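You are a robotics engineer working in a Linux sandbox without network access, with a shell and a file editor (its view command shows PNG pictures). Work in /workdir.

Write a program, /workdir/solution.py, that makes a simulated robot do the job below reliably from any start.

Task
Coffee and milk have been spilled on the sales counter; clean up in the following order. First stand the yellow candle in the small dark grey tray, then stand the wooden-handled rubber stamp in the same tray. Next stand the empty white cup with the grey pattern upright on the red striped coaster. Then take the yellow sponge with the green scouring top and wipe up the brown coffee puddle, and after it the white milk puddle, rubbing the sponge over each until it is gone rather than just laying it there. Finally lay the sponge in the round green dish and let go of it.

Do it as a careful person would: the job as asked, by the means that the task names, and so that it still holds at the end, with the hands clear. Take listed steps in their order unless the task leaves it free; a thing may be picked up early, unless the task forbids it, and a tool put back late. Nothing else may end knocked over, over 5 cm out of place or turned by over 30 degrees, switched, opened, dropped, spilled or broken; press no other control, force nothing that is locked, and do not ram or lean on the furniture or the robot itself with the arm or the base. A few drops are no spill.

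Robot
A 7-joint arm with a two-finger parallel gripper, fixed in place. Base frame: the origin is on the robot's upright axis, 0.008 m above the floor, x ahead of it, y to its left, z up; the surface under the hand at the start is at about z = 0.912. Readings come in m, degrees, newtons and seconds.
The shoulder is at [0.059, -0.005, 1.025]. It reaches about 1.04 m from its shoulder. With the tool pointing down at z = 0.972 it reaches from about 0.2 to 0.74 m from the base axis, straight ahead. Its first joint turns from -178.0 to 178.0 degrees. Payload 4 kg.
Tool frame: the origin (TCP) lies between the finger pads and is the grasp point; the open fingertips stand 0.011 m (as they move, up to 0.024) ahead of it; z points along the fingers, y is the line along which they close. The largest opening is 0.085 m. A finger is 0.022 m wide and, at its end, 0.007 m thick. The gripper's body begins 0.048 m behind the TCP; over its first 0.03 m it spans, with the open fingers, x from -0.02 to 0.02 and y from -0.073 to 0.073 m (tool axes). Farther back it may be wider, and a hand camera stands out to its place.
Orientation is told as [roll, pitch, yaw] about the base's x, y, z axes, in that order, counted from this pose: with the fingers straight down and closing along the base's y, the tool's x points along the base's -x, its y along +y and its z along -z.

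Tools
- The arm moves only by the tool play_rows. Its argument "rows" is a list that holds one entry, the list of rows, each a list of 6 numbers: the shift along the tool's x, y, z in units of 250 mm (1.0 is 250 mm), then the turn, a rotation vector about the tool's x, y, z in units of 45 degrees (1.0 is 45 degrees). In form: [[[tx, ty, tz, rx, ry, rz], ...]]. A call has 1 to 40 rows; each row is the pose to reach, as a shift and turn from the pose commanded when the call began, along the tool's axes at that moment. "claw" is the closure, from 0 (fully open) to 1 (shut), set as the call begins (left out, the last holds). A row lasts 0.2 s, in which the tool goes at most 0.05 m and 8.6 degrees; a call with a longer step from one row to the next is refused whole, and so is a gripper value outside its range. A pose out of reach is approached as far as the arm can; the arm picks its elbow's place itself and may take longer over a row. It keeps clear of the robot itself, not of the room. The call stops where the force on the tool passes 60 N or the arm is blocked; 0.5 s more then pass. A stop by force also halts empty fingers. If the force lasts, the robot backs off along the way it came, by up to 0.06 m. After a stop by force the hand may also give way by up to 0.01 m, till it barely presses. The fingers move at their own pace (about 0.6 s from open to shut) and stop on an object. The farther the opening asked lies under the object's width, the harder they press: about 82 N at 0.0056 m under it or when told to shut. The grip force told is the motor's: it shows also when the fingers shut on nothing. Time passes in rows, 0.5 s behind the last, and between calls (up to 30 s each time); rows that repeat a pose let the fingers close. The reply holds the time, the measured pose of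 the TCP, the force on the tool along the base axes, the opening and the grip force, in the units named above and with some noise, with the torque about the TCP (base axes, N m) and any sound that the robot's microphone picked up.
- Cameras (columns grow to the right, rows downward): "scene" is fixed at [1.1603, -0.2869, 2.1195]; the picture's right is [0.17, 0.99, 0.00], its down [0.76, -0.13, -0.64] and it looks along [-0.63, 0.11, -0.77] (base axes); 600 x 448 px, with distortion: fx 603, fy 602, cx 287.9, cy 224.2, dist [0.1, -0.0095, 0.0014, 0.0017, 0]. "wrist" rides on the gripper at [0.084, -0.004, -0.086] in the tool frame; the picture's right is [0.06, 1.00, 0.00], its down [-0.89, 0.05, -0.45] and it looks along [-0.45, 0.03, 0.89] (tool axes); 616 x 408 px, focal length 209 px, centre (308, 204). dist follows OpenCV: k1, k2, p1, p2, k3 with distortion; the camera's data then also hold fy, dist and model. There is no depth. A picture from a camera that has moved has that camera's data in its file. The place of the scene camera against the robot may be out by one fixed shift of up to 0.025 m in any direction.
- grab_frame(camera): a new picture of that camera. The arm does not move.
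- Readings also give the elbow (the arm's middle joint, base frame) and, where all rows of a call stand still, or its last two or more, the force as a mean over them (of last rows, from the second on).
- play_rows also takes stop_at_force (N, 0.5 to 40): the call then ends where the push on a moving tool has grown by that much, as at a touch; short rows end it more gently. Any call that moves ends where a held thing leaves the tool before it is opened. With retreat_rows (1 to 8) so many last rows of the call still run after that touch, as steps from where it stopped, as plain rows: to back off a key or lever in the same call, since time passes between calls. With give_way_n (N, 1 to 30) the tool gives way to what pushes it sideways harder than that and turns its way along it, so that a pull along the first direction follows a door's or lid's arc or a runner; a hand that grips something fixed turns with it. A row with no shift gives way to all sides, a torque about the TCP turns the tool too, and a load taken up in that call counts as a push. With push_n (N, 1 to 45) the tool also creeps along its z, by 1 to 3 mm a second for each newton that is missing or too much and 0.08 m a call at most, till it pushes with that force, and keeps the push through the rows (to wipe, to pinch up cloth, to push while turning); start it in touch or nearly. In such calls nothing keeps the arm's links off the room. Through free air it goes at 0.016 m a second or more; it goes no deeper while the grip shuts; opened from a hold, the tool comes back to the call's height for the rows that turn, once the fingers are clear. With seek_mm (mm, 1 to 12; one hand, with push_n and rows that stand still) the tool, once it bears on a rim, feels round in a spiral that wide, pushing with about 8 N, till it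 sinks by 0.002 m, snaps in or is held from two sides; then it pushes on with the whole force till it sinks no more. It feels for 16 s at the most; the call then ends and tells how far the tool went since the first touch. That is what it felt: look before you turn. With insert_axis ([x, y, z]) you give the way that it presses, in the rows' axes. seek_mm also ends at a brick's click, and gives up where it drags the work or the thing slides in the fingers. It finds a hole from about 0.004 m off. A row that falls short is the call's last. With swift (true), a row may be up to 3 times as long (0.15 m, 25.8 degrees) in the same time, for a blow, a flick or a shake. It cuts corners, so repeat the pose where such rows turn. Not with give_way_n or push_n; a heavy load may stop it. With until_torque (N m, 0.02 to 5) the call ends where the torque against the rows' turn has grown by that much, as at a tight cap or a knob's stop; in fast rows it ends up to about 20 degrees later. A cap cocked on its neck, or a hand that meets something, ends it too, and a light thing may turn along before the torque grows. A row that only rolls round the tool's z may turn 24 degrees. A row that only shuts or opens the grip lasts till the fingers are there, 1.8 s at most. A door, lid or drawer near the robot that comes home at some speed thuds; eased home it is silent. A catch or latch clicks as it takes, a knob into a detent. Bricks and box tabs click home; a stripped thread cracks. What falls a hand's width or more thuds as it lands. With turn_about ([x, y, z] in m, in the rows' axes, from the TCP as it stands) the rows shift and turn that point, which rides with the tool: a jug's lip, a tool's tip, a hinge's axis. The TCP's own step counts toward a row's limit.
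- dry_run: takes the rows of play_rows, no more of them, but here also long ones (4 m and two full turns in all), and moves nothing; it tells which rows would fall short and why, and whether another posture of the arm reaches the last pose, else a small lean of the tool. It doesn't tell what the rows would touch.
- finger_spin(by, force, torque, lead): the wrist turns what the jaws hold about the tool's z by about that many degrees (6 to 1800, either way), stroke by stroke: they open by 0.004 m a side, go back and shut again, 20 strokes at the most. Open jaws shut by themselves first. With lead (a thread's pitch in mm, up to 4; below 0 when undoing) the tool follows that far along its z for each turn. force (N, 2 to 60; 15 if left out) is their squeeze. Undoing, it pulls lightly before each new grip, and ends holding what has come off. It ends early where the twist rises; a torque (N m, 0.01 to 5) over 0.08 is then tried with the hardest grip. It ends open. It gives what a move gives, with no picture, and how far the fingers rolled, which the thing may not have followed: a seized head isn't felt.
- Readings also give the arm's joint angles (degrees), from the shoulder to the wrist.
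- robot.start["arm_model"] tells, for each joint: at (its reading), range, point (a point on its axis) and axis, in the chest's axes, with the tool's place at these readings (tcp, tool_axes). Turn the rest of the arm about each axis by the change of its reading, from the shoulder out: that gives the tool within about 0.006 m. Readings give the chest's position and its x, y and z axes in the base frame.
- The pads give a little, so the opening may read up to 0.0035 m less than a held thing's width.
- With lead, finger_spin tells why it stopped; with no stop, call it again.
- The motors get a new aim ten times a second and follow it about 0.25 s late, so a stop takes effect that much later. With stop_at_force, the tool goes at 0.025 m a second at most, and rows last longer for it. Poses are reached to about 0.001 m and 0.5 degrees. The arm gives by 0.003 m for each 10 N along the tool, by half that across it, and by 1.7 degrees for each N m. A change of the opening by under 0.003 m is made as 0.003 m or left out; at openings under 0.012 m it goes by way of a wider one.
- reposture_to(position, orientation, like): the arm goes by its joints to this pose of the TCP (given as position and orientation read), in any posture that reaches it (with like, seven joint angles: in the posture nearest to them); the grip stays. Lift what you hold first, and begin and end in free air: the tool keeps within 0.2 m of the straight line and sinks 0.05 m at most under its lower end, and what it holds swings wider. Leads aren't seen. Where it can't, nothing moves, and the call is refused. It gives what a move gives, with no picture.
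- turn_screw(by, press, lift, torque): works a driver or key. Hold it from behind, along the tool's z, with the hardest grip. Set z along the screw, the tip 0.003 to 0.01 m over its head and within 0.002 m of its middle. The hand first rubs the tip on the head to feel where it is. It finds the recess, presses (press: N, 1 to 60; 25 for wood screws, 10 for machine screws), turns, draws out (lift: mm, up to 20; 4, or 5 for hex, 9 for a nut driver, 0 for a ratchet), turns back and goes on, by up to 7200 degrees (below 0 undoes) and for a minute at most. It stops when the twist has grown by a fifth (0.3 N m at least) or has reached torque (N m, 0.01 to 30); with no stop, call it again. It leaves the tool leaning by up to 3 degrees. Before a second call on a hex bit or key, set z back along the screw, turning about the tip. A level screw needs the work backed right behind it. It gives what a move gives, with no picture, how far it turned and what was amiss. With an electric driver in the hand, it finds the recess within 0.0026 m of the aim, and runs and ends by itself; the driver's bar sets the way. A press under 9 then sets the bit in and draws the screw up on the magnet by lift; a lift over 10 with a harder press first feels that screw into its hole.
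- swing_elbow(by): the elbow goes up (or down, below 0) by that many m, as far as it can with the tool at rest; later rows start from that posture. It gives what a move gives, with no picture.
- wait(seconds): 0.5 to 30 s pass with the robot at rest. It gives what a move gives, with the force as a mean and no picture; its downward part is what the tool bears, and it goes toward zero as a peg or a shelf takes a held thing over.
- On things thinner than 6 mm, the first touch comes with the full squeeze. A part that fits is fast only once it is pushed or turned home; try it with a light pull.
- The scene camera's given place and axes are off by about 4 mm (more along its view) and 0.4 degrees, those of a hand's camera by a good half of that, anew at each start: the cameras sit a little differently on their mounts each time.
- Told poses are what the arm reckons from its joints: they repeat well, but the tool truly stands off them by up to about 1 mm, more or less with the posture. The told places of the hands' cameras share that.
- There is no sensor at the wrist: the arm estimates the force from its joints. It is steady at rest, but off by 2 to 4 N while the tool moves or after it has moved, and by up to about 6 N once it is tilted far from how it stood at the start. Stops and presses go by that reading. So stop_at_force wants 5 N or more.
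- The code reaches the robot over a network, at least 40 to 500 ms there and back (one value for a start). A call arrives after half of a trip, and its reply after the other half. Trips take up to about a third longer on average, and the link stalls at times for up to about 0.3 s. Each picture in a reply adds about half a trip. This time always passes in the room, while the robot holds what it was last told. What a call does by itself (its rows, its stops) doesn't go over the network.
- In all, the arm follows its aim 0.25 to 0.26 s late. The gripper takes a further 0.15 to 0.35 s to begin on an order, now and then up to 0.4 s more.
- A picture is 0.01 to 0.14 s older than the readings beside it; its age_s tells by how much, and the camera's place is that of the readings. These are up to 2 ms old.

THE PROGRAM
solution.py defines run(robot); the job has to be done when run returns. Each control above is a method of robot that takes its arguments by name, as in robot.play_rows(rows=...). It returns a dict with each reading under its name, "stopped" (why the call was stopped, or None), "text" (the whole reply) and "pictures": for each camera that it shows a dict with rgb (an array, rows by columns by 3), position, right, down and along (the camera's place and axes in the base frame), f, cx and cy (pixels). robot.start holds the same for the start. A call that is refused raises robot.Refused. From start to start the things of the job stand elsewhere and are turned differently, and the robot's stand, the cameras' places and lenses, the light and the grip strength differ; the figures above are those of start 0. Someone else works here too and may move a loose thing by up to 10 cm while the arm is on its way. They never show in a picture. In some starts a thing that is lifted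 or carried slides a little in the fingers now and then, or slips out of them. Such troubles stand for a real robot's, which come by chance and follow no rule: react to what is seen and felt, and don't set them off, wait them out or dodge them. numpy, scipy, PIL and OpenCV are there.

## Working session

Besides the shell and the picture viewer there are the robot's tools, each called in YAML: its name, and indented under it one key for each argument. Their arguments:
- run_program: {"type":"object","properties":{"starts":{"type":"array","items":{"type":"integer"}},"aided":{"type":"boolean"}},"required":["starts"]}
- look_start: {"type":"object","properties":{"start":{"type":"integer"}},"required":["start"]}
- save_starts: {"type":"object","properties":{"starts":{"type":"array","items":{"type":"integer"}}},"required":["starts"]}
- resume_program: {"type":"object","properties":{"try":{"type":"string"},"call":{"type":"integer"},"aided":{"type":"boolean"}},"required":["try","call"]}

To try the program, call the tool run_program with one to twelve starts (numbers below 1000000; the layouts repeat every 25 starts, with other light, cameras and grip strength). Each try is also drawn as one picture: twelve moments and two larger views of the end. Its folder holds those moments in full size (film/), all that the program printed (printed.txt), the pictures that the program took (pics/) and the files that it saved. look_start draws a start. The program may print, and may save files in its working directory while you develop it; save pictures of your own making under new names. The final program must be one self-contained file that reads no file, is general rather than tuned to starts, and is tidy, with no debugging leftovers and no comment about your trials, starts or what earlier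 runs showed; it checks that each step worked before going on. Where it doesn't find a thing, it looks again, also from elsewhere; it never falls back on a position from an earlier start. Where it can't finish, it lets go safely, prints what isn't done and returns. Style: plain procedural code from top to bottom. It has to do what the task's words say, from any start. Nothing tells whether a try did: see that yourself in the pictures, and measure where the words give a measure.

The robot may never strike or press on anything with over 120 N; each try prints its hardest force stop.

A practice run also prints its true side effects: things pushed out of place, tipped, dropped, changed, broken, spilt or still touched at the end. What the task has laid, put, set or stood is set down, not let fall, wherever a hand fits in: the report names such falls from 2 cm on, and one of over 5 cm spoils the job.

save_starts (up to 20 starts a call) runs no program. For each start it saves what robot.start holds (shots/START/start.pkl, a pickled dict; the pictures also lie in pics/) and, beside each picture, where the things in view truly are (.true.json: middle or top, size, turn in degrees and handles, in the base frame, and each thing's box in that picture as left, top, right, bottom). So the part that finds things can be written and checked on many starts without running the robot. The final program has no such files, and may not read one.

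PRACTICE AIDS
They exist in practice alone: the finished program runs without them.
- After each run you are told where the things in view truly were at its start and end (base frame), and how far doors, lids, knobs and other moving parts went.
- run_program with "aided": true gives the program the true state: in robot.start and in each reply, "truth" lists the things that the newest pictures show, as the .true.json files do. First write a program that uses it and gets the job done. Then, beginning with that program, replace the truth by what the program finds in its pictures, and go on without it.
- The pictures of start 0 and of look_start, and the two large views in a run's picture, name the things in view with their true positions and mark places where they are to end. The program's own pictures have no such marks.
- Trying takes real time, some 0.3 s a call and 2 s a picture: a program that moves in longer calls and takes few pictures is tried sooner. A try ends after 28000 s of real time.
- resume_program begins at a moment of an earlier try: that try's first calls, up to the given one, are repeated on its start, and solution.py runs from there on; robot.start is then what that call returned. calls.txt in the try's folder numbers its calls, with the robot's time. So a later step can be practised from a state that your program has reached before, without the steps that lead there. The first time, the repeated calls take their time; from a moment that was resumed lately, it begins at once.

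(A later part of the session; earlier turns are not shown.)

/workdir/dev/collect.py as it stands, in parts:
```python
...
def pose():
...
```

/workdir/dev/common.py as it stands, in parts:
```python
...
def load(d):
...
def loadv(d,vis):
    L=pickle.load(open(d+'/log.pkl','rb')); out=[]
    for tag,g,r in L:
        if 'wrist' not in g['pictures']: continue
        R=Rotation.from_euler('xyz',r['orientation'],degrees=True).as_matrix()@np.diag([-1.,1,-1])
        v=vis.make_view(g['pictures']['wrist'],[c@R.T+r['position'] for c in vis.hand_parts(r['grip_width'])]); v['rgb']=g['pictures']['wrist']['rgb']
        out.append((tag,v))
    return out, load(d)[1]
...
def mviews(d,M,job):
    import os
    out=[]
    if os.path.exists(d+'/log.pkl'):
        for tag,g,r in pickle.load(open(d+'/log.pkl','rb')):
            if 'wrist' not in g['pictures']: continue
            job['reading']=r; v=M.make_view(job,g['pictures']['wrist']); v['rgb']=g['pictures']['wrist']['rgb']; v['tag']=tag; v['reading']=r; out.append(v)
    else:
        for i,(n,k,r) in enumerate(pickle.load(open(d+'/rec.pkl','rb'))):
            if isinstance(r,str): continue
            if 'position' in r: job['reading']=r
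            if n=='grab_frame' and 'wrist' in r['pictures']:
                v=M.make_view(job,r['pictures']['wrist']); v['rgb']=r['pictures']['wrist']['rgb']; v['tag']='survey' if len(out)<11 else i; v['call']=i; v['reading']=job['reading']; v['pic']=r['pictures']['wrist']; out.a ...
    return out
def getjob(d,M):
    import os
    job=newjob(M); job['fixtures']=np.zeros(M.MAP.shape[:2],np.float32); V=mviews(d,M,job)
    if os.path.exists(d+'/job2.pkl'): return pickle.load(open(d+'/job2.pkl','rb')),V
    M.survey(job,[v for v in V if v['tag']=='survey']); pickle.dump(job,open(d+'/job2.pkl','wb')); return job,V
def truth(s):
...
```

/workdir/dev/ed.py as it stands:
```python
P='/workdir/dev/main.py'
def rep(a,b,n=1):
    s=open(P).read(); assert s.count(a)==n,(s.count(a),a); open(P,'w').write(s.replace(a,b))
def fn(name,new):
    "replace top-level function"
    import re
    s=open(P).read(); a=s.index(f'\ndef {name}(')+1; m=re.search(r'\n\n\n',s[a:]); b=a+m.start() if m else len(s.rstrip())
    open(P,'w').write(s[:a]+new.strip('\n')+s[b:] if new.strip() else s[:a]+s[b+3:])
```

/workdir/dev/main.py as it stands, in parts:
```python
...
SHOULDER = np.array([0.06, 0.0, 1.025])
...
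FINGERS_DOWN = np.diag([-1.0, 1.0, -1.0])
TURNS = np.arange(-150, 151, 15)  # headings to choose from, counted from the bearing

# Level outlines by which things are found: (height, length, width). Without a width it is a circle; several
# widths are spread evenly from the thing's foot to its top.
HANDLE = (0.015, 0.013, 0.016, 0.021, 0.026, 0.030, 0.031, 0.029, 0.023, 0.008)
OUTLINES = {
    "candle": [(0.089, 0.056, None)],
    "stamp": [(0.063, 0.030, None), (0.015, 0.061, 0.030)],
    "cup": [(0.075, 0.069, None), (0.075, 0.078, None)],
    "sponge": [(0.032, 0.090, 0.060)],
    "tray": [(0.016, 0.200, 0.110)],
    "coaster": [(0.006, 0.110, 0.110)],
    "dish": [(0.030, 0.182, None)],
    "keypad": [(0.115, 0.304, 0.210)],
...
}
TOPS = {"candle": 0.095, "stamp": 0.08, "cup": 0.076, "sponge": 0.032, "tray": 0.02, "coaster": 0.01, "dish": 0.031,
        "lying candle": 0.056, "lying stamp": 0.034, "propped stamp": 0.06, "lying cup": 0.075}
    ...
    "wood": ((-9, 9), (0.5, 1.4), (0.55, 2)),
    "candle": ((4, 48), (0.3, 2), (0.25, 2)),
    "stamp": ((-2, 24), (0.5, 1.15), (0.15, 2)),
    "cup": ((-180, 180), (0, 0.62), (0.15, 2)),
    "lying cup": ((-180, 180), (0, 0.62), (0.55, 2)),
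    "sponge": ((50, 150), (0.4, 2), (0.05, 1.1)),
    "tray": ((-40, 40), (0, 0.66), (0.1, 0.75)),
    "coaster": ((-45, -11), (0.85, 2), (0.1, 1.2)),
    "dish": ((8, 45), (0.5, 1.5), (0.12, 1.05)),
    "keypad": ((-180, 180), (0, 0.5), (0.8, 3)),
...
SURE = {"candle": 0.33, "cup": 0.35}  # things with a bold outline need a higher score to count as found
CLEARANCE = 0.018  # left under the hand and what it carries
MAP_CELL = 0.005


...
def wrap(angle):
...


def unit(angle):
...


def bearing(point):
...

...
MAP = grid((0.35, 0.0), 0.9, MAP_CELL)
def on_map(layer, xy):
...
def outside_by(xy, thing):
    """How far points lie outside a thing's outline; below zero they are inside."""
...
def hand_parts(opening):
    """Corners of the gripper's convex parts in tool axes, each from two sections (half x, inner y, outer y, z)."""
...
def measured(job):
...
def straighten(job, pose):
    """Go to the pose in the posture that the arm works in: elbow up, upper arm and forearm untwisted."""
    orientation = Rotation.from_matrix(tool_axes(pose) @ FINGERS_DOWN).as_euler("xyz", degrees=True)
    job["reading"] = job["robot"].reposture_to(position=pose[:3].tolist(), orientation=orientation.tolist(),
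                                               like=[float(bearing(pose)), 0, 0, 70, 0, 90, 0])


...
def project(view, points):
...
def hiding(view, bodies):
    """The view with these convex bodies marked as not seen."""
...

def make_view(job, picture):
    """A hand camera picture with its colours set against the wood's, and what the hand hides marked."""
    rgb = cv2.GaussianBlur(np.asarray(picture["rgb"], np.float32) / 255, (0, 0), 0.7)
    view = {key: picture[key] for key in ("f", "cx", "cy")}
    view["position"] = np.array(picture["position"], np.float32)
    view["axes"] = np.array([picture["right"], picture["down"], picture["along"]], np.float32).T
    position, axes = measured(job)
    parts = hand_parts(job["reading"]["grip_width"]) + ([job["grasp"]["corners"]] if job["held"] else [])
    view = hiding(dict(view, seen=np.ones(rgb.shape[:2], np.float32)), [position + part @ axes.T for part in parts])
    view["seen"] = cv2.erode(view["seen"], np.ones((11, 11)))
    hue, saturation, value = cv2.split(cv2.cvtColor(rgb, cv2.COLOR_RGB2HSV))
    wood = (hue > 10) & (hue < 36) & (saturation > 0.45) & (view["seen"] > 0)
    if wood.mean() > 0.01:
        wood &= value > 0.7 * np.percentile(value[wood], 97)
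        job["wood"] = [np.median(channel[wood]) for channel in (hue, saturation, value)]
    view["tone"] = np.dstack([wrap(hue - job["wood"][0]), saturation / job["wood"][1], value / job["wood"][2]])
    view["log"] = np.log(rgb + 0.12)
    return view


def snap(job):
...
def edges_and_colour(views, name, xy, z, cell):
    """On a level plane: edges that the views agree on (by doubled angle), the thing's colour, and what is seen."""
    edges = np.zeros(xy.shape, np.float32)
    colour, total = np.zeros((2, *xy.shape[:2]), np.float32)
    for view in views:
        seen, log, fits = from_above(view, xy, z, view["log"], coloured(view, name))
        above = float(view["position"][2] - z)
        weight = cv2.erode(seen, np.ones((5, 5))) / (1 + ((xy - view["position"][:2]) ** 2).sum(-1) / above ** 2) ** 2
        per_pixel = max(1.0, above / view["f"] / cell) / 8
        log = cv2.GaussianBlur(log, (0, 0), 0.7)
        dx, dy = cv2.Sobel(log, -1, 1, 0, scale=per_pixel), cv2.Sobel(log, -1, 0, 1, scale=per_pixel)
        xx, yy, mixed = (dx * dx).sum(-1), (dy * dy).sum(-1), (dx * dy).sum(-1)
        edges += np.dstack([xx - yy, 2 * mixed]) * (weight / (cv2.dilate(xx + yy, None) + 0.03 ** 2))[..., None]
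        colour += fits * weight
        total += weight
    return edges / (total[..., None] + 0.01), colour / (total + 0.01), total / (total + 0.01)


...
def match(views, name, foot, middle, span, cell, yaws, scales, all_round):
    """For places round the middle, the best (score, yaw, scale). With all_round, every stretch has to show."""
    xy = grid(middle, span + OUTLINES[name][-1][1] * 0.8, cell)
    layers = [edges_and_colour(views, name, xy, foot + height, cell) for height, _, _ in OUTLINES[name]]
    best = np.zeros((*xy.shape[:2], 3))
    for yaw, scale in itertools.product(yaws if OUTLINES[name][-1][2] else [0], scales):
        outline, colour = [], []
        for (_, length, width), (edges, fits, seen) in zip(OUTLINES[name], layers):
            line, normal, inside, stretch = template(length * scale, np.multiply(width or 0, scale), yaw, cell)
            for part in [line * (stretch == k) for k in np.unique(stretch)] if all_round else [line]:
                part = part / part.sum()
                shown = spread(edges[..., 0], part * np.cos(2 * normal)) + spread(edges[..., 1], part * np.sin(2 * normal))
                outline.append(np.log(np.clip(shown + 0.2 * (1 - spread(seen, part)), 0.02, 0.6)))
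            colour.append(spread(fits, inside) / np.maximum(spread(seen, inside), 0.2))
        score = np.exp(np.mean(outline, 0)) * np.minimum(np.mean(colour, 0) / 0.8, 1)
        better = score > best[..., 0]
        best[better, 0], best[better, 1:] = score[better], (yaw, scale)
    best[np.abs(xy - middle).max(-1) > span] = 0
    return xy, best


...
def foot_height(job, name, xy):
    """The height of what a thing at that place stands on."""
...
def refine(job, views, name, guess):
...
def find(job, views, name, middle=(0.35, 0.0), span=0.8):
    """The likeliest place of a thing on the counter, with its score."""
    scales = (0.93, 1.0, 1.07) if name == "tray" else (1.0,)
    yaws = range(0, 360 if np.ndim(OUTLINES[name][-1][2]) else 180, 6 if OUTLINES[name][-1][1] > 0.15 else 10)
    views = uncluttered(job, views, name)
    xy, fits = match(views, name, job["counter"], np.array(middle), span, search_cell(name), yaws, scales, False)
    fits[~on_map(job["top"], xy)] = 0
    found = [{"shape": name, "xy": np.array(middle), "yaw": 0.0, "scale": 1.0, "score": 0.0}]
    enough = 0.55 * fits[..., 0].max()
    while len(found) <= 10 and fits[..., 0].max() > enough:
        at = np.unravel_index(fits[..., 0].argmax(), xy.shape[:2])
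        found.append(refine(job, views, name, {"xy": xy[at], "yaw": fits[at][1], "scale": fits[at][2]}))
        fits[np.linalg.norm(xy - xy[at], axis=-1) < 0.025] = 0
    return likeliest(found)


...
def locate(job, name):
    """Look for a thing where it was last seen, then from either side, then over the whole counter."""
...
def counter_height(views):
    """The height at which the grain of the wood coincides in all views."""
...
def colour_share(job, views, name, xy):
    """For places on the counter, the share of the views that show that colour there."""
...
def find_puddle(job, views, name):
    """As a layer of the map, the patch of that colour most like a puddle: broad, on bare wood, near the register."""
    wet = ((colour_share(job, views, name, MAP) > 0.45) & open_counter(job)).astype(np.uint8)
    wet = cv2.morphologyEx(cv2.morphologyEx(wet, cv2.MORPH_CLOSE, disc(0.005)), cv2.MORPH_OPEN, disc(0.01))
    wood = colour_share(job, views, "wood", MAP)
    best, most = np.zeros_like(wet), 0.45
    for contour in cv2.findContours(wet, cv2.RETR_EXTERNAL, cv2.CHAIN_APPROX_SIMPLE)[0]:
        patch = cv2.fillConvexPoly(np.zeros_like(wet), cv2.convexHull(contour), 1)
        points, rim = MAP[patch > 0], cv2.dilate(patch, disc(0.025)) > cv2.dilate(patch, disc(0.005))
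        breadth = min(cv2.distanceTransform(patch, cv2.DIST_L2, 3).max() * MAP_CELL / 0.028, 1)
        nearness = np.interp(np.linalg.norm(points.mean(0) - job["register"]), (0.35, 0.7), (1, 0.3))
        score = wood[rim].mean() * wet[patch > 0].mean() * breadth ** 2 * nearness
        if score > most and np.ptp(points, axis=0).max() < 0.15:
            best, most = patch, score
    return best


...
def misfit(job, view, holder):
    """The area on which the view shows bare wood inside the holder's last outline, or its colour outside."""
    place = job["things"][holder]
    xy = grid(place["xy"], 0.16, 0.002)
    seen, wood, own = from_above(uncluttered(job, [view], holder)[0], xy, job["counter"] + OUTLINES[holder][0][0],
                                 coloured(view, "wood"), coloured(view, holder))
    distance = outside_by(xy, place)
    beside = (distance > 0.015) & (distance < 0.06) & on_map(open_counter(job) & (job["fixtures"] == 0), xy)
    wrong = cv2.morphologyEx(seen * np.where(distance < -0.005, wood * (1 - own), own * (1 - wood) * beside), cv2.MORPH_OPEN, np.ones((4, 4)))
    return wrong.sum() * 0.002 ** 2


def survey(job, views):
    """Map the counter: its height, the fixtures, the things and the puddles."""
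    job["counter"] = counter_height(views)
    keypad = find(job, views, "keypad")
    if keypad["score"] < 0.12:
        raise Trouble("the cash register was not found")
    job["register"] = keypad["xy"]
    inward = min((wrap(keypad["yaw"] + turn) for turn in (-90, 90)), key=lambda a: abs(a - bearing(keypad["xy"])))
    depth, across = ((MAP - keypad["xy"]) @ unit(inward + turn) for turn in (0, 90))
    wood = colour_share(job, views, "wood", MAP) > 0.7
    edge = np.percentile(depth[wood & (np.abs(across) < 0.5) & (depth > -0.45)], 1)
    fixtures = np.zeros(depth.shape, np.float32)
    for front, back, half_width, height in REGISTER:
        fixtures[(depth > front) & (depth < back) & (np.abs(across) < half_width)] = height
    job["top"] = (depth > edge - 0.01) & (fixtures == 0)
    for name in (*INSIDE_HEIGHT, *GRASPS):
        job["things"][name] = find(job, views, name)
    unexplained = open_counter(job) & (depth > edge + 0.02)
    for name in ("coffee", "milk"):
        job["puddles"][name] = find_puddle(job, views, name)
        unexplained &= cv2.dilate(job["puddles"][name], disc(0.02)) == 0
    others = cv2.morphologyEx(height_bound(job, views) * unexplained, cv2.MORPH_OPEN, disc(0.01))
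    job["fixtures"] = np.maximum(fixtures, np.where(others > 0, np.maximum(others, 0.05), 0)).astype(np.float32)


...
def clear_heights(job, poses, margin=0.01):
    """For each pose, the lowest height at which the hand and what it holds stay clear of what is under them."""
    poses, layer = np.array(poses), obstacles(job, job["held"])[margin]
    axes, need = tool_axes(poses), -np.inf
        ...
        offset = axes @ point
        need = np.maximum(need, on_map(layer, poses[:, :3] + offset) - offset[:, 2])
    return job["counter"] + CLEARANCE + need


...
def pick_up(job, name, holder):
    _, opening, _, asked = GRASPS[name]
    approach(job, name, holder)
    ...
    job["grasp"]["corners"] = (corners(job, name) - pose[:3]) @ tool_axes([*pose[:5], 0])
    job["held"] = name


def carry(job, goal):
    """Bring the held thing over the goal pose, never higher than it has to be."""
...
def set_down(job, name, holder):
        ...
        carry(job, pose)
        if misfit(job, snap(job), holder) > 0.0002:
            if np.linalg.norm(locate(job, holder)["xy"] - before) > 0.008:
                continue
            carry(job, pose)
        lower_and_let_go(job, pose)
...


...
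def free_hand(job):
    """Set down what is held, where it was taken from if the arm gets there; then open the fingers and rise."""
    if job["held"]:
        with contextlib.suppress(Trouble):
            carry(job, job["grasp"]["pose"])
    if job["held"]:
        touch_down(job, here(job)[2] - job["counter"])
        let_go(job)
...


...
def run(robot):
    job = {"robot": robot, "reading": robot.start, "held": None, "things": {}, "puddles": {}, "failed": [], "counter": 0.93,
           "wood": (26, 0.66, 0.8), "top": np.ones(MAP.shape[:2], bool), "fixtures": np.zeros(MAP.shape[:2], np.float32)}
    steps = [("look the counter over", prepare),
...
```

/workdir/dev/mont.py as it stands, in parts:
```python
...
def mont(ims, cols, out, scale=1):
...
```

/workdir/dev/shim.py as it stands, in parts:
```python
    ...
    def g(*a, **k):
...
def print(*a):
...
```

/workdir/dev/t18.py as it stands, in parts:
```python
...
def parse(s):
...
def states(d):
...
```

View /workdir/dev/a.png

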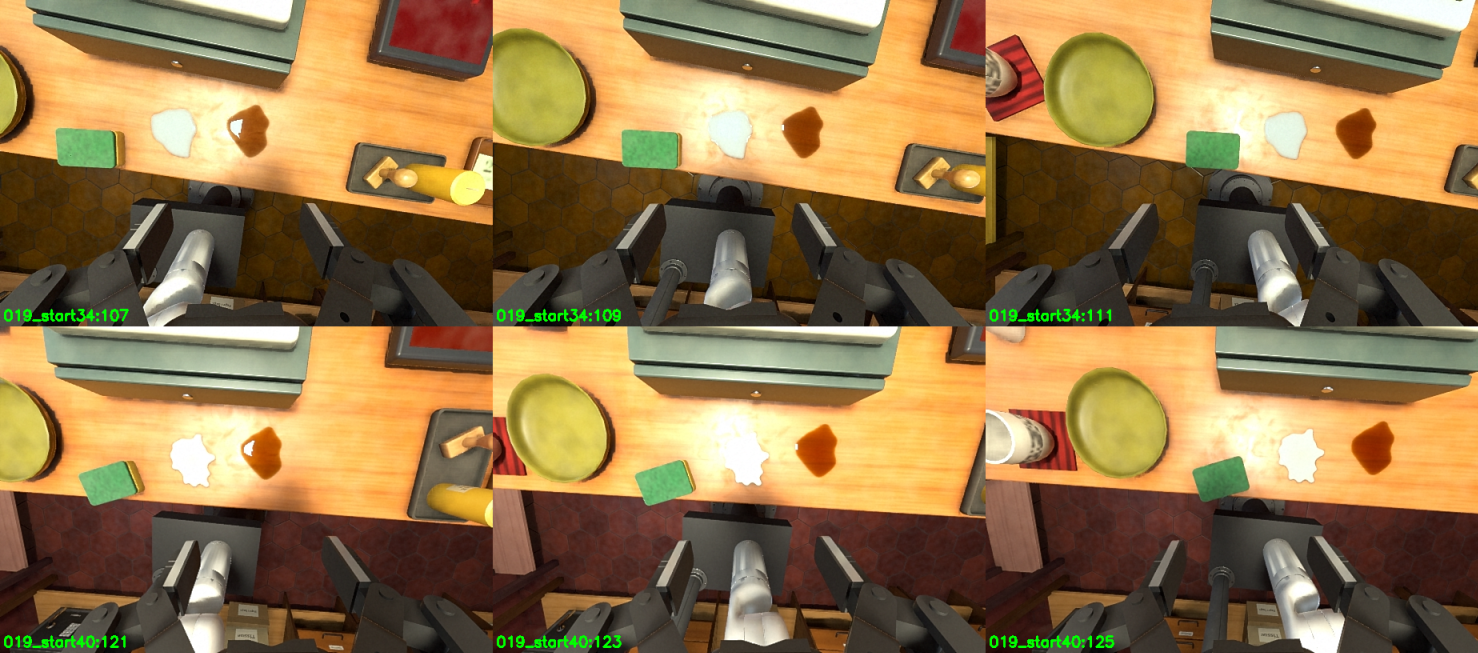

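```bash
cd /workdir/dev && python3 - <<'EOF'
from ed import *
rep('"dish": [(0.030, 0.182, None)],','"dish": [(0.022, 0.180, None)],')
rep('''    "candle": ((4, 48), (0.3, 2), (0.25, 2)),
    "stamp": ((-2, 24), (0.5, 1.15), (0.15, 2)),
    "cup": ((-180, 180), (0, 0.62), (0.15, 2)),''','''    "candle": ((4, 48), (0.24, 2), (0.25, 2)),
    "stamp": ((-3, 24), (0.42, 1.15), (0.15, 2)),
    "cup": ((-180, 180), (0, 0.7), (0.15, 2)),''')
rep('"tray": ((-40, 40), (0, 0.66), (0.1, 0.75)),','"tray": ((-45, 45), (0, 0.7), (0.1, 0.75)),')
rep('"dish": ((8, 45), (0.5, 1.5), (0.12, 1.05)),','"dish": ((7, 45), (0.45, 1.5), (0.12, 0.96)),')
rep('''TURNS = np.arange(-150, 151, 15)  # headings to choose from, counted from the bearing
''','''TURNS = np.arange(-150, 151, 15)  # headings to choose from, counted from the bearing
FARTHEST = 0.88  # nothing on the counter can be taken beyond this distance from the shoulder
HAND_COLOUR = np.array([1.0, 0.8, 0.7])  # red, green and blue of the grey gripper over wood in plain light
''')
fn('make_view','''
def toned(job, view):
    """The view with its colours freed of the light's cast and set against the wood's."""
    hue, saturation, value = cv2.split(cv2.cvtColor(np.minimum(view["rgb"] * job["gains"], 1), cv2.COLOR_RGB2HSV))
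    wood = (hue > 10) & (hue < 36) & (saturation > 0.45) & (view["seen"] > 0)
    if wood.mean() > 0.01:
        wood &= value > 0.7 * np.percentile(value[wood], 97)
        job["wood"] = [np.median(channel[wood]) for channel in (hue, saturation, value)]
    hue = wrap(hue - job["wood"][0])
    hue[(view["rgb"][..., 0] > 0.97) & (hue > 8)] = 8  # burnt-out red makes wood look yellow
    return dict(view, tone=np.dstack([hue, saturation / job["wood"][1], value / job["wood"][2]]))


def make_view(job, picture):
    """A hand camera picture with its camera's data, and with what the hand and its load hide marked."""
    rgb = cv2.GaussianBlur(np.asarray(picture["rgb"], np.float32) / 255, (0, 0), 0.7)
    view = {key: picture[key] for key in ("f", "cx", "cy")}
    view.update(rgb=rgb, log=np.log(rgb + 0.12), seen=np.ones(rgb.shape[:2], np.float32),
                position=np.array(picture["position"], np.float32),
                axes=np.array([picture["right"], picture["down"], picture["along"]], np.float32).T)
    position, axes = measured(job)
    parts = hand_parts(job["reading"]["grip_width"]) + ([job["grasp"]["corners"]] if job["held"] else [])
    view = hiding(view, [position + part @ axes.T for part in parts])
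    return toned(job, dict(view, seen=cv2.erode(view["seen"], np.ones((11, 11)))))


def white_balance(views):
    """Gains for red, green and blue that undo the cast which the light gives the gripper."""
    hand = sum(np.median(view["rgb"][cv2.dilate(view["seen"], np.ones((41, 41))) == 0], 0) for view in views)
    return np.float32((HAND_COLOUR * hand[0] / hand) ** 0.7)
''')
rep('''    job["counter"] = counter_height(views)
''','''    job["gains"] = white_balance(views)
    views = [toned(job, view) for view in views]
    job["counter"] = counter_height(views)
''')
rep('''    fits[~on_map(job["top"], xy)] = 0
''','''    fits[~on_map(job["top"], xy) | (np.linalg.norm(xy - SHOULDER[:2], axis=-1) > FARTHEST)] = 0
''')
rep('''    wood = colour_share(job, views, "wood", MAP)
    best, most''','''    wood = colour_share(job, views, "wood", MAP) > 0.3
    best, most''')
rep('beside = (distance > 0.015) & (distance < 0.06) &','beside = (distance > 0.011) & (distance < 0.023) &')
rep('''    job["reading"] = job["robot"].reposture_to(position=pose[:3].tolist(), orientation=orientation.tolist(),
                                               like=[float(bearing(pose)), 0, 0, 70, 0, 90, 0])
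''','''    with contextlib.suppress(job["robot"].Refused):
        job["reading"] = job["robot"].reposture_to(position=pose[:3].tolist(), orientation=orientation.tolist(),
                                                   like=[float(bearing(pose)), 0, 0, 70, 0, 90, 0])
''')
rep('"""Go to the pose in the posture that the arm works in: elbow up, upper arm and forearm untwisted."""','"""If the arm finds a way, go to the pose with the elbow up and with upper arm and forearm untwisted."""')
rep('''"wood": (26, 0.66, 0.8), "top"''','''"gains": 1, "wood": (26, 0.66, 0.8), "top"''')
s=open('common.py').read().replace('"wood": (26, 0.66, 0.8),','"gains": 1, "wood": (26, 0.66, 0.8),').replace('job2.pkl','job3.pkl')
s=s.replace("if os.path.exists(d+'/job3.pkl'): return pickle.load(open(d+'/job3.pkl','rb')),V","if os.path.exists(d+'/job3.pkl'): job=pickle.load(open(d+'/job3.pkl','rb')); return job,[M.toned(job,v) for v in V]").replace("; v['rgb']=g['pictures']['wrist']['rgb']","").replace("; v['rgb']=r['pictures']['wrist']['rgb']","").replace("'wb')); return job,V","'wb')); return job,[M.toned(job,v) for v in V]")
open('common.py','w').write(s)
EOF
cat > t28.py <<'EOF'
from common import *
import main as M, os
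cv2.setNumThreads(1)
orig=M.likeliest; second={}
def lk(things):
    things=list(things); b=orig(things)
    second[b['shape']]=max([t['score'] for t in things if np.linalg.norm(t['xy']-b['xy'])>0.05]+[0]); return b
M.likeliest=lk
for s,d in list(pickle.load(open('dirs.pkl','rb')).items())[::-1][int(sys.argv[1])::2]:
    old=pickle.load(open(d+'/job2.pkl','rb'))
    if os.path.exists(d+'/job3.pkl'): os.remove(d+'/job3.pkl')
    job,V=getjob(d,M)
    print(s,np.round(job['gains'][1:],2),' '.join(f"{k[:3]} {t['score']*100:.0f}/{second[k]*100:.0f}"+('!!' if np.linalg.norm(t['xy']-old['things'][k]['xy'])>.008 else '') for k,t in job['things'].items()),[(int(p.sum()),int((p^old['puddles'][k]).sum())) for k,p in job['puddles'].items()],'dz %.0f'%((job['counter']-old['counter'])*1e3),'fix lost',int(((old['fixtures']>0)&(job['fixtures']==0)).sum()),flush=True)
EOF
(python3 t28.py 0 > o0.txt 2>&1 & python3 t28.py 1 > o1.txt 2>&1; wait); cat o0.txt o1.txt
```

```text
Still running in the background as job /tmp/bash_jobs.1000/d6772973d12d (pid 7297).bash:  7303 Killed                     python3 t28.py 1 > o1.txt 2>&1
```

```bash
cd /workdir/dev; cat o0.txt o1.txt; free -m; du -sh /workdir/runs; df -h /workdir | tail -1
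```

```text
49 [1.06 1.03] tra 52/17 coa 58/0 dis 57/0 can 53/0 sta 33/13 cup 53/0 spo 58/0 [(213, 0), (216, 6)] dz 0 fix lost 119
45 [0.96 0.94] tra 50/0 coa 51/0 dis 56/0 can 51/25 sta 35/15 cup 50/0 spo 55/0 [(190, 0), (225, 0)] dz 0 fix lost 12
40 [0.96 0.96] tra 56/0 coa 57/20 dis 56/0 can 52/0 sta 34/17 cup 51/0 spo 54/0 [(223, 5), (231, 1)] dz 0 fix lost 65
37 [1.05 1.01] tra 56/0 coa 53/17 dis 57/0 can 57/0 sta 32/18 cup 55/0 spo 56/0 [(210, 0), (229, 0)] dz 0 fix lost 2
35 [0.92 0.93] tra 50/0 coa 57/19 dis 58/0 can 47/0 sta 26/11 cup 52/0 spo 57/0 [(213, 5), (215, 3)] dz 0 fix lost 118
33 [1.   0.98] tra 56/0 coa 58/24 dis 58/0 can 57/0 sta 35/17 cup 55/0 spo 58/0 [(214, 0), (220, 0)] dz 0 fix lost 7
9 [1.06 1.01] tra 54/0 coa 53/0 dis 56/0 can 47/0 sta 31/14 cup 49/22 spo 45/0 [(190, 0), (235, 0)] dz 0 fix lost 150
11 [0.93 0.9 ] tra 53/0 coa 49/0 dis 58/0 can 49/0 sta 37/17 cup 48/25 spo 51/0 [(208, 0), (233, 6)] dz 0 fix lost 48
14 [1.02 1.06] tra 49/0 coa 56/0 dis 57/0 can 54/27 sta 30/14 cup 52/0 spo 53/0 [(190, 0), (242, 14)] dz 0 fix lost 1
6 [0.97 0.96] tra 55/0 coa 53/20 dis 54/0 can 48/0 sta 38/13 cup 49/0 spo 57/0 [(201, 0), (228, 0)] dz 0 fix lost 36
3 [0.97 1.  ] tra 54/0 coa 55/20 dis 58/0 can 53/0 sta 36/9 cup 53/0 spo 56/0 [(196, 0), (225, 0)] dz 0 fix lost 10
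5 [1.06 1.02] tra 57/0 coa 58/0 dis 57/0 can 59/0 sta 37/15 cup 50/0 spo 55/0 [(214, 1), (227, 0)] dz 0 fix lost 88
47 [1.32 1.73] tra 59/17 coa 51/29 dis 57/0 can 57/0 sta 38/16 cup 53/0 spo 53/0 [(203, 10), (230, 7)] dz 0 fix lost 899
44 [1.01 0.98] tra 51/0 coa 54/0 dis 56/0 can 49/0 sta 34/12 cup 54/0 spo 56/0 [(200, 0), (227, 0)] dz 0 fix lost 18
38 [0.97 1.01] tra 60/0 coa 57/0 dis 58/0 can 46/25 sta 36/17 cup 50/26 spo 50/0 [(204, 1), (234, 5)] dz -1 fix lost 73
36 [0.92 0.92] tra 55/0 coa 57/0 dis 58/0 can 59/0 sta 35/13 cup 54/0 spo 53/0 [(211, 0), (240, 7)] dz 0 fix lost 61
34 [0.93 0.96] tra 52/0 coa 52/0 dis 58/0 can 49/0 sta 29/12 cup 50/0 spo 50/0 [(211, 1), (223, 0)] dz 0 fix lost 44
32 [0.98 1.06] tra 60/30 coa 54/25 dis 56/0 can 55/39 sta 32/18 cup 54/0 spo 53/0 [(224, 0), (233, 10)] dz 0 fix lost 11
8 [1.02 1.05] tra 56/0 coa 58/0 dis 59/0 can 56/0 sta 36/0 cup 54/0 spo 56/0 [(200, 0), (227, 2)] dz 0 fix lost 0
               total        used        free      shared  buff/cache   available
Mem:            3984        1883        2115          13         208        2100
Swap:              0           0           0
3.5G	/workdir/runs
/dev/vda        252G  5.8G   76G   8% /
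```

```bash
cd /workdir/dev; while pgrep -f t28.py >/dev/null; do sleep 5; done; tail -4 o0.txt; python3 - <<'EOF'
from common import *
import main as M
job,V=getjob('/workdir/runs/019_start32',M); V=[v for v in V if v['tag']=='survey']
orig=M.likeliest; C=[]
def lk(things):
    things=list(things); C[:]=sorted(things,key=lambda t:-t['score']); return orig(things)
M.likeliest=lk
M.find(job,V,'candle')
for t in C[:3]:
    print(t['xy'],t['score'])
    for v in V:
        u=M.project(v,[*t['xy'],job['counter']+.089]).round().astype(int)
        if 0<=u[0]<616 and 0<=u[1]<408 and v['seen'][u[1],u[0]]: print('  ',v['tone'][u[1],u[0]].round(2),v['rgb'][u[1],u[0]].round(2))
EOF
```

```text
23 [1.01 1.04] tra 52/29 coa 58/0 dis 54/0!! can 59/0 sta 38/16 cup 55/0 spo 59/0 [(198, 0), (232, 2)] dz 0 fix lost 25
2 [1.01 0.98] tra 56/0 coa 54/30 dis 57/0 can 58/0 sta 40/17 cup 53/0 spo 55/0 [(209, 0), (219, 1)] dz 0 fix lost 2
17 [0.96 1.02] tra 49/0 coa 60/21 dis 59/0 can 56/39 sta 34/18 cup 55/0 spo 56/0 [(204, 0), (224, 0)] dz 0 fix lost 12
1 [1.06 1.12] tra 54/31 coa 55/29 dis 51/0 can 60/0 sta 30/15 cup 56/0 spo 55/0 [(212, 0), (226, 14)] dz 0 fix lost 31
[ 0.19875    -0.38874999] 0.5490748286247253
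   [21.59  0.71  1.17] [0.9  0.84 0.45]
   [16.64  0.96  1.01] [0.94 0.81 0.35]
   [23.67  0.83  0.88] [0.88 0.84 0.4 ]
   [17.83  0.92  0.9 ] [0.87 0.77 0.35]
[-0.11625    -0.66750002] 0.38503727316856384
   [5.89 1.52 0.28] [0.22 0.12 0.  ]
[-0.0425     -0.58125001] 0.3062671422958374
   [5.44 1.37 0.31] [0.24 0.15 0.02]
```

```bash
cd /workdir/dev; python3 - <<'EOF'
from ed import *
rep('"candle": ((4, 48),','"candle": ((6, 48),')
rep('"dish": 0.031,','"dish": 0.034,')
rep('''CLEARANCE = 0.018  # left under the hand and what it carries
''','''CLEARANCE = 0.018  # left under the hand and what it carries
SLIDE = 0.022  # how far a thing can slide down in the fingers unnoticed
''')
rep('''    return job["counter"] + CLEARANCE + need
''','''    return job["counter"] + need + CLEARANCE + (SLIDE if job["held"] and job["grasp"]["in doubt"] else 0)
''')
rep('''    job["held"] = name


def carry''','''    job["grasp"]["in doubt"] = False
    job["held"] = name


def carry''')
rep('''        if misfit(job, snap(job), holder) > 0.0002:
            if np.linalg.norm(locate(job, holder)["xy"] - before) > 0.008:
''','''        if misfit(job, snap(job), holder) > 0.0002:
            job["grasp"]["in doubt"] = True  # a load that hangs too low may have pushed the holder
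            if np.linalg.norm(locate(job, holder)["xy"] - before) > (0.02 if holder == "dish" else 0.01):
''')
rep('''    if job["held"]:
        with contextlib.suppress(Trouble):
            carry(job, job["grasp"]["pose"])
''','''    if job["held"]:
        job["grasp"]["in doubt"] = True
        with contextlib.suppress(Trouble):
            carry(job, job["grasp"]["pose"])
''')
EOF
cat > t29.py <<'EOF'
from t18 import *
for d in sorted(glob.glob(f'/workdir/runs/{sys.argv[1]}')):
    if d.endswith('019_start47'): continue
    hov={int(c):h for c,h in re.findall(r'\n(\d+) grab[^\n]*\n   misfit (tray|coaster|dish)',open(d+'/trace.txt').read())}; line=[]
    for i,job,pic in states(d):
        if i not in hov or len(line)>5: continue
        h=hov[i]; v=M.make_view(job,pic); xy=job['things'][h]['xy']; out=[]
        for dist in (0,.02,.04):
            o=[]
            for a in range(0,360,45 if dist else 360):
                job['things'][h]['xy']=xy+dist*M.unit(a); o.append(M.misfit(job,v,h)*1e4)
            out.append(f'{sum(np.array(o)>2)}' if dist else f'{o[0]:.1f}')
        job['things'][h]['xy']=xy; line.append(f"{i}{h[0]} {'/'.join(out)}")
    print(d[-7:],' | '.join(line),flush=True)
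EOF
python3 - <<'EOF'
from common import *
for n in('job2','job3'): print(pickle.load(open(f'/workdir/runs/006_start23/{n}.pkl','rb'))['things']['dish']['xy'])
print(truth(23)['glazed dish']['centre'])
EOF
timeout 550 python3 t29.py '019_*'
```

```text
[0.43199998 0.354     ]
[0.44400001 0.352     ]
[0.435, 0.35, 0.938]
start32 44t 0.0/3/8 | 65t 0.0/4/8 | 88c 0.0/6/8 | 157d 0.0/8/8
start33 44t 0.0/5/8 | 65t 0.0/4/7 | 90c 0.0/5/7 | 166d 0.0/8/8
start34 46t 0.0/5/8 | 68t 0.0/4/7 | 90c 0.0/3/6 | 195d 0.0/8/8
start35 42t 0.0/6/8 | 63t 0.0/4/8 | 86c 0.0/6/8 | 165d 0.0/7/8 | 171d 3.8/5/8 | 177d 45.9/8/7
start36 44t 0.1/5/8 | 65t 0.0/4/6 | 90c 0.0/7/8
start37 42t 0.0/4/8 | 63t 0.0/3/6 | 86c 0.0/5/8 | 161d 0.0/7/8
start38 43t 0.0/7/8 | 47t 25.2/7/8 | 53t 7.4/7/8 | 80t 0.0/5/5 | 104t 6.3/6/6 | 132c 0.0/5/8
start40 51t 0.0/6/8 | 77t 0.0/7/8 | 104c 0.0/6/8 | 209d 0.0/8/8
start44 43t 0.0/8/8 | 64t 0.0/5/8 | 88c 0.0/4/6 | 157d 0.0/8/8
start45 42t 0.0/6/8 | 64t 0.0/4/6 | 86c 0.0/7/8 | 160d 0.0/7/8
start49 43t 0.0/6/8 | 69t 0.0/4/6 | 93c 0.0/6/8 | 168d 0.0/7/8
```

```bash
cd /workdir/dev; cat > t30.py <<'EOF'
from t18 import *
for d in sorted(glob.glob(f'/workdir/runs/{sys.argv[1]}')):
    if d.endswith('019_start47'): continue
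    T=open(d+'/trace.txt').read(); th={}; dep=[]
    for line in T.split('\n'):
        if line.startswith('   find ') and 'keypad' not in line: t=parse(line); th[t['shape']]=t
        m=re.match(r'PRINT Done: (?:stand|lay|check) the (\w+)',line)
        if m: n=m[1]; dep.append('%s %.0f'%(n[:3],-1e3*M.outside_by(th[n]['xy'],th[dict(candle='tray',stamp='tray',cup='coaster',sponge='dish')[n]])))
    F={int(c):parse(l) for c,l in re.findall(r'\n(\d+) grab[^\n]*\n(   find (?:dish|stamp)[^\n]*)',T)}; out=[]
    for i,job,pic in states(d):
        if i in F:
            o=F[i]; t=M.find(job,[M.make_view(job,pic)],o['shape'],o['xy'],.14); out.append('%s%d %.0f>%.0f d%.0f'%(o['shape'][0],i,o['score']*100,t['score']*100,np.linalg.norm(t['xy']-o['xy'])*1e3))
    print(d[-7:],*dep,'|',', '.join(out),flush=True)
EOF
timeout 550 python3 t30.py '019_*'
```

```text
start32 can 47 sta 52 cup 53 spo 87 cup 52 can 47 sta 52 | s35 30>30 d0, s58 29>29 d0, s71 44>44 d0, d77 59>59 d4, d110 58>58 d4, d167 59>58 d2, s177 44>44 d0
start33 can 51 sta 54 cup 54 spo 86 cup 54 can 53 sta 54 | s35 33>33 d0, s58 34>34 d0, s71 38>38 d0, d78 58>60 d0, d114 60>60 d2, d176 59>60 d2, s186 39>38 d0
start34 can 49 sta 49 cup 53 spo 89 cup 53 can 49 sta 49 | s35 21>24 d148, s37 33>35 d2, s61 27>20 d2, s74 46>46 d1, d80 58>58 d2, d144 58>59 d2, d205 57>59 d2, s215 48>46 d1
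start35 can 47 sta 50 cup 46 spo 86 cup 46 can 47 sta 50 | s56 36>36 d1, s69 46>46 d0, d75 52>57 d2, d114 53>57 d2, d167 38>39 d13, d169 38>38 d12, d173 36>36 d14, d175 32>39 d35, d179 35>36 d14, d181 34>35 d6, d195 50>57 d2, d215 52>57 d2, s228 44>45 d1
start36 can 53 sta 53 cup 50 | s35 32>31 d1, s58 31>31 d0, s71 44>44 d1, d79 56>60 d2
start37 can 56 sta 56 cup 49 spo 86 cup 49 can 56 sta 56 | s56 34>34 d0, s69 39>39 d3, d75 57>58 d2, d110 57>59 d2, d171 57>58 d2, s181 43>41 d0
start38 can 47 sta 55 cup 54 spo 86 cup 54 can 53 sta 55 | s34 38>38 d0, s70 34>35 d1, s96 31>30 d1, s114 41>40 d0, d120 59>60 d2, d156 59>60 d3, d219 58>60 d2, s229 41>41 d0
start40 can 43 sta 53 cup 51 spo 89 cup 51 can 43 sta 53 | s35 33>32 d0, s65 33>33 d0, s70 34>34 d0, s86 45>45 d0, d93 58>59 d2, d157 57>59 d2, d211 38>39 d14, d222 58>59 d2, s232 47>47 d0
start44 can 46 sta 49 cup 54 spo 87 cup 54 can 45 sta 49 | s57 36>36 d2, s73 48>47 d0, d79 57>56 d3, d110 58>57 d2, d166 58>58 d2, s176 45>44 d1
start45 can 49 sta 48 cup 52 spo 86 cup 52 can 49 sta 48 | s57 27>27 d1, s70 49>49 d0, d77 45>59 d0, d111 45>59 d2, d170 43>59 d0, s180 50>50 d0
start49 can 53 sta 55 cup 52 spo 86 cup 53 can 52 sta 55 | s57 26>27 d0, s62 24>27 d0, s75 43>44 d1, d81 52>58 d2, d117 54>58 d0, d178 31>58 d2, s188 35>42 d1
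```

```bash
cd /workdir/dev; cat > t31.py <<'EOF'
# stamp pictures database
from t18 import *
H=[]
for d in sorted(glob.glob('/workdir/runs/01[579]_*')):
    if d.endswith('019_start47') : continue
    T=open(d+'/trace.txt').read()
    F={int(c):(k,l) for c,l,k in re.findall(r'\n(\d+) grab[^\n]*\n(   (find|refine) stamp[^\n]*)',T)}
    if 'shape=' not in T: continue
    for i,job,pic in states(d):
        if i in F: H.append((d[-11:].replace('_start',':').lstrip('/'),i,F[i][0],copy.deepcopy({k:v for k,v in job.items() if k not in('fixtures','puddles')}),pic,parse(F[i][1])))
pickle.dump(H,open('stamp.pkl','wb')); print(len(H))
EOF
timeout 570 python3 t31.py; python3 - <<'EOF'
from t18 import *
ims=[]
for d,i,k,job,pic,t in pickle.load(open('stamp.pkl','rb')):
    if t['score']>.36: continue
    v=M.make_view(job,pic); z=M.foot_height(job,'stamp',t['xy']); c=M.project(v,[*t['xy'],z+.035]).round().astype(int)
    im=cv2.resize(cv2.getRectSubPix(pic['rgb'][...,::-1].copy(),(90,90),tuple(map(float,c))),None,fx=2.5,fy=2.5,interpolation=cv2.INTER_CUBIC)
    cv2.putText(im,f"{d}:{i} {t['score']:.2f}",(2,15),0,.5,(0,0,255),1); ims.append(im)
mont(ims[:32],8,'a.png',1.0); print(len(ims))
EOF
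```

```text
79
43
```

View /workdir/dev/a.png

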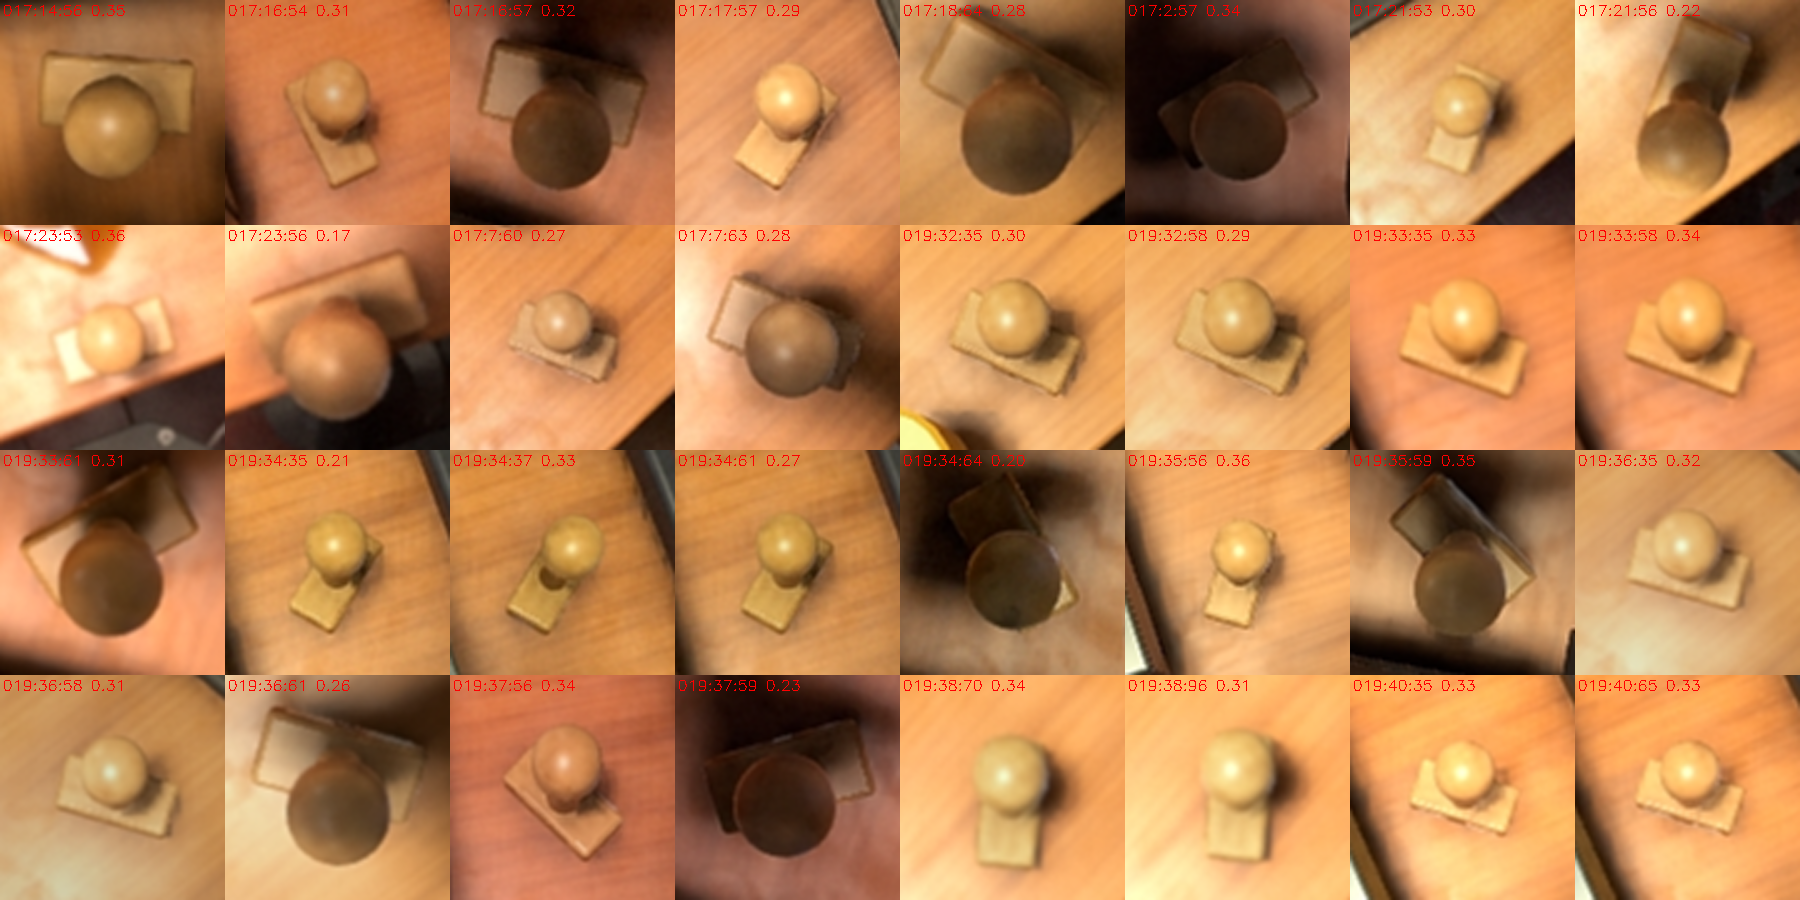

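```bash
cd /workdir/dev; cat > t32.py <<'EOF'
from t18 import *
H=pickle.load(open('stamp.pkl','rb'))
H=[(d,i,k,job,M.make_view(job,pic),t) for d,i,k,job,pic,t in H if k=='find' and M.foot_height(job,'stamp',t['xy'])==job['counter']]
print(len(H))
for o in ([(0.063,0.030,None),(0.015,0.061,0.030)],[(0.063,0.030,None),(0.015,0.059,0.028)],[(0.063,0.030,None),(0.015,0.061,0.028)],[(0.063,0.030,None),(0.015,0.063,0.030)],[(0.063,0.030,None),(0.019,0.060,0.028)],[(0.063,0.030,None),(0.011,0.061,0.029)],[(0.063,0.0285,None),(0.015,0.061,0.030)],[(0.063,0.0315,None),(0.015,0.061,0.030)]):
    M.OUTLINES['stamp']=o
    sc=np.array([M.refine(job,[v],'stamp',t)['score'] for d,i,k,job,v,t in H]); print(o,np.percentile(sc,[0,10,50,90]).round(3),flush=True)
EOF
timeout 570 python3 t32.py
```

```text
29
[(0.063, 0.03, None), (0.015, 0.061, 0.03)] [0.246 0.27  0.332 0.38 ]
[(0.063, 0.03, None), (0.015, 0.059, 0.028)] [0.243 0.275 0.335 0.378]
[(0.063, 0.03, None), (0.015, 0.061, 0.028)] [0.249 0.272 0.344 0.38 ]
[(0.063, 0.03, None), (0.015, 0.063, 0.03)] [0.25  0.261 0.315 0.366]
[(0.063, 0.03, None), (0.019, 0.06, 0.028)] [0.246 0.266 0.339 0.374]
[(0.063, 0.03, None), (0.011, 0.061, 0.029)] [0.248 0.273 0.333 0.371]
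[(0.063, 0.0285, None), (0.015, 0.061, 0.03)] [0.258 0.273 0.326 0.394]
[(0.063, 0.0315, None), (0.015, 0.061, 0.03)] [0.235 0.261 0.302 0.344]
```

```bash
cd /workdir/dev; cat > t32.py <<'EOF'
from t18 import *
import types
cv2.setNumThreads(1)
H=pickle.load(open('stamp.pkl','rb'))
H=[(d,i,k,job,M.make_view(job,pic),t) for d,i,k,job,pic,t in H if k=='find' and M.foot_height(job,'stamp',t['xy'])==job['counter']]
src=open('main.py').read().replace('[(0.063, 0.030, None), (0.015, 0.061, 0.030)]','[(0.063, 0.0295, None), (0.015, 0.060, 0.0285)]')
A=('score = np.exp(np.mean(outline, 0))','score = np.exp(np.mean(np.sort(outline, 0)[all_round and name == "stamp":], 0))')
B=('+ 0.03 ** 2','+ 0.018 ** 2')
for nm,reps in (('base',[]),('drop',[A]),('soft',[B]),('both',[A,B]))[int(sys.argv[1])::2]:
    s=src
    for a,b in reps: assert a in s; s=s.replace(a,b)
    N=types.ModuleType('N'); exec(s.replace('enough = 0.55','enough = 0.3'),N.__dict__); orig=N.likeliest; C=[]
    def lk(things):
        things=list(things); C[:]=things; return orig(things)
    N.likeliest=lk; tr=[]; fa=[]
    for d,i,k,job,v,t in H:
        N.find(job,[v],'stamp',t['xy'],.2)
        tr.append(max([c['score'] for c in C if np.linalg.norm(c['xy']-t['xy'])<.008]+[0])); fa.append(max(c['score'] for c in C if np.linalg.norm(c['xy']-t['xy'])>=.008 or c['score']==0))
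    print(nm,'true',np.sort(tr).round(2)[[0,1,2,3,5,14]],'false',np.sort(fa).round(2)[[14,-5,-3,-2,-1]],'diff',np.sort(np.subtract(tr,fa)).round(2)[:4],H[np.argmax(fa)][:2],flush=True)
EOF
(timeout 570 python3 t32.py 0 & timeout 570 python3 t32.py 1; wait)
```

```text
base true [0.24 0.26 0.26 0.27 0.28 0.34] false [0.2  0.23 0.24 0.24 0.28] diff [0.02 0.06 0.06 0.07] ('019:40', 35)
drop true [0.3  0.31 0.32 0.33 0.34 0.42] false [0.24 0.27 0.29 0.3  0.31] diff [0.05 0.07 0.1  0.1 ] ('019:40', 70)
soft true [0.27 0.27 0.29 0.31 0.31 0.35] false [0.22 0.25 0.26 0.27 0.31] diff [0.04 0.05 0.06 0.06] ('019:40', 35)
both true [0.33 0.34 0.36 0.36 0.36 0.44] false [0.27 0.31 0.32 0.33 0.35] diff [0.05 0.06 0.09 0.1 ] ('019:40', 65)
```

```bash
cd /workdir/dev; cat > t33.py <<'EOF'
exec(open('t32.py').read().split('for nm,reps')[0])
N=types.ModuleType('N'); exec(src.replace(*A).replace('enough = 0.55','enough = 0.3'),N.__dict__); orig=N.likeliest; C=[]
def lk(things):
    things=list(things); C[:]=things; return orig(things)
N.likeliest=lk; F=[]
for d,i,k,job,v,t in H:
    N.find(job,[v],'stamp',t['xy'],.2)
    c=orig([c for c in C if np.linalg.norm(c['xy']-t['xy'])>=.008 or c['score']==0])
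    im=(v['rgb'][...,::-1]*255).astype(np.uint8).copy(); z=job['counter']; im=cv2.resize(im,None,fx=2,fy=2)
    P=np.array([[*c['xy']+.015*M.unit(a),z+.063] for a in range(0,360,10)]); cv2.polylines(im,[(2*M.project(v,P)).round().astype(np.int32)],True,(255,0,0),1)
    P=np.array([[*c['xy']+.03*a*M.unit(c['yaw'])+.015*b*M.unit(c['yaw']+90),z+.015] for a,b in((1,1),(1,-1),(-1,-1),(-1,1))]); cv2.polylines(im,[(2*M.project(v,P)).round().astype(np.int32)],True,(255,0,0),1)
    im=cv2.getRectSubPix(im,(240,240),tuple(map(float,2*M.project(v,[*c['xy'],z+.035])))); cv2.putText(im,f"{d}:{i} {c['score']:.2f}",(2,15),0,.5,(0,255,0),1); F.append((c['score'],im))
F.sort(key=lambda f:-f[0]); mont([f[1] for f in F[:14]],7,'a.png',1.0); print('ok')
EOF
timeout 570 python3 t33.py
```

```text
ok
```

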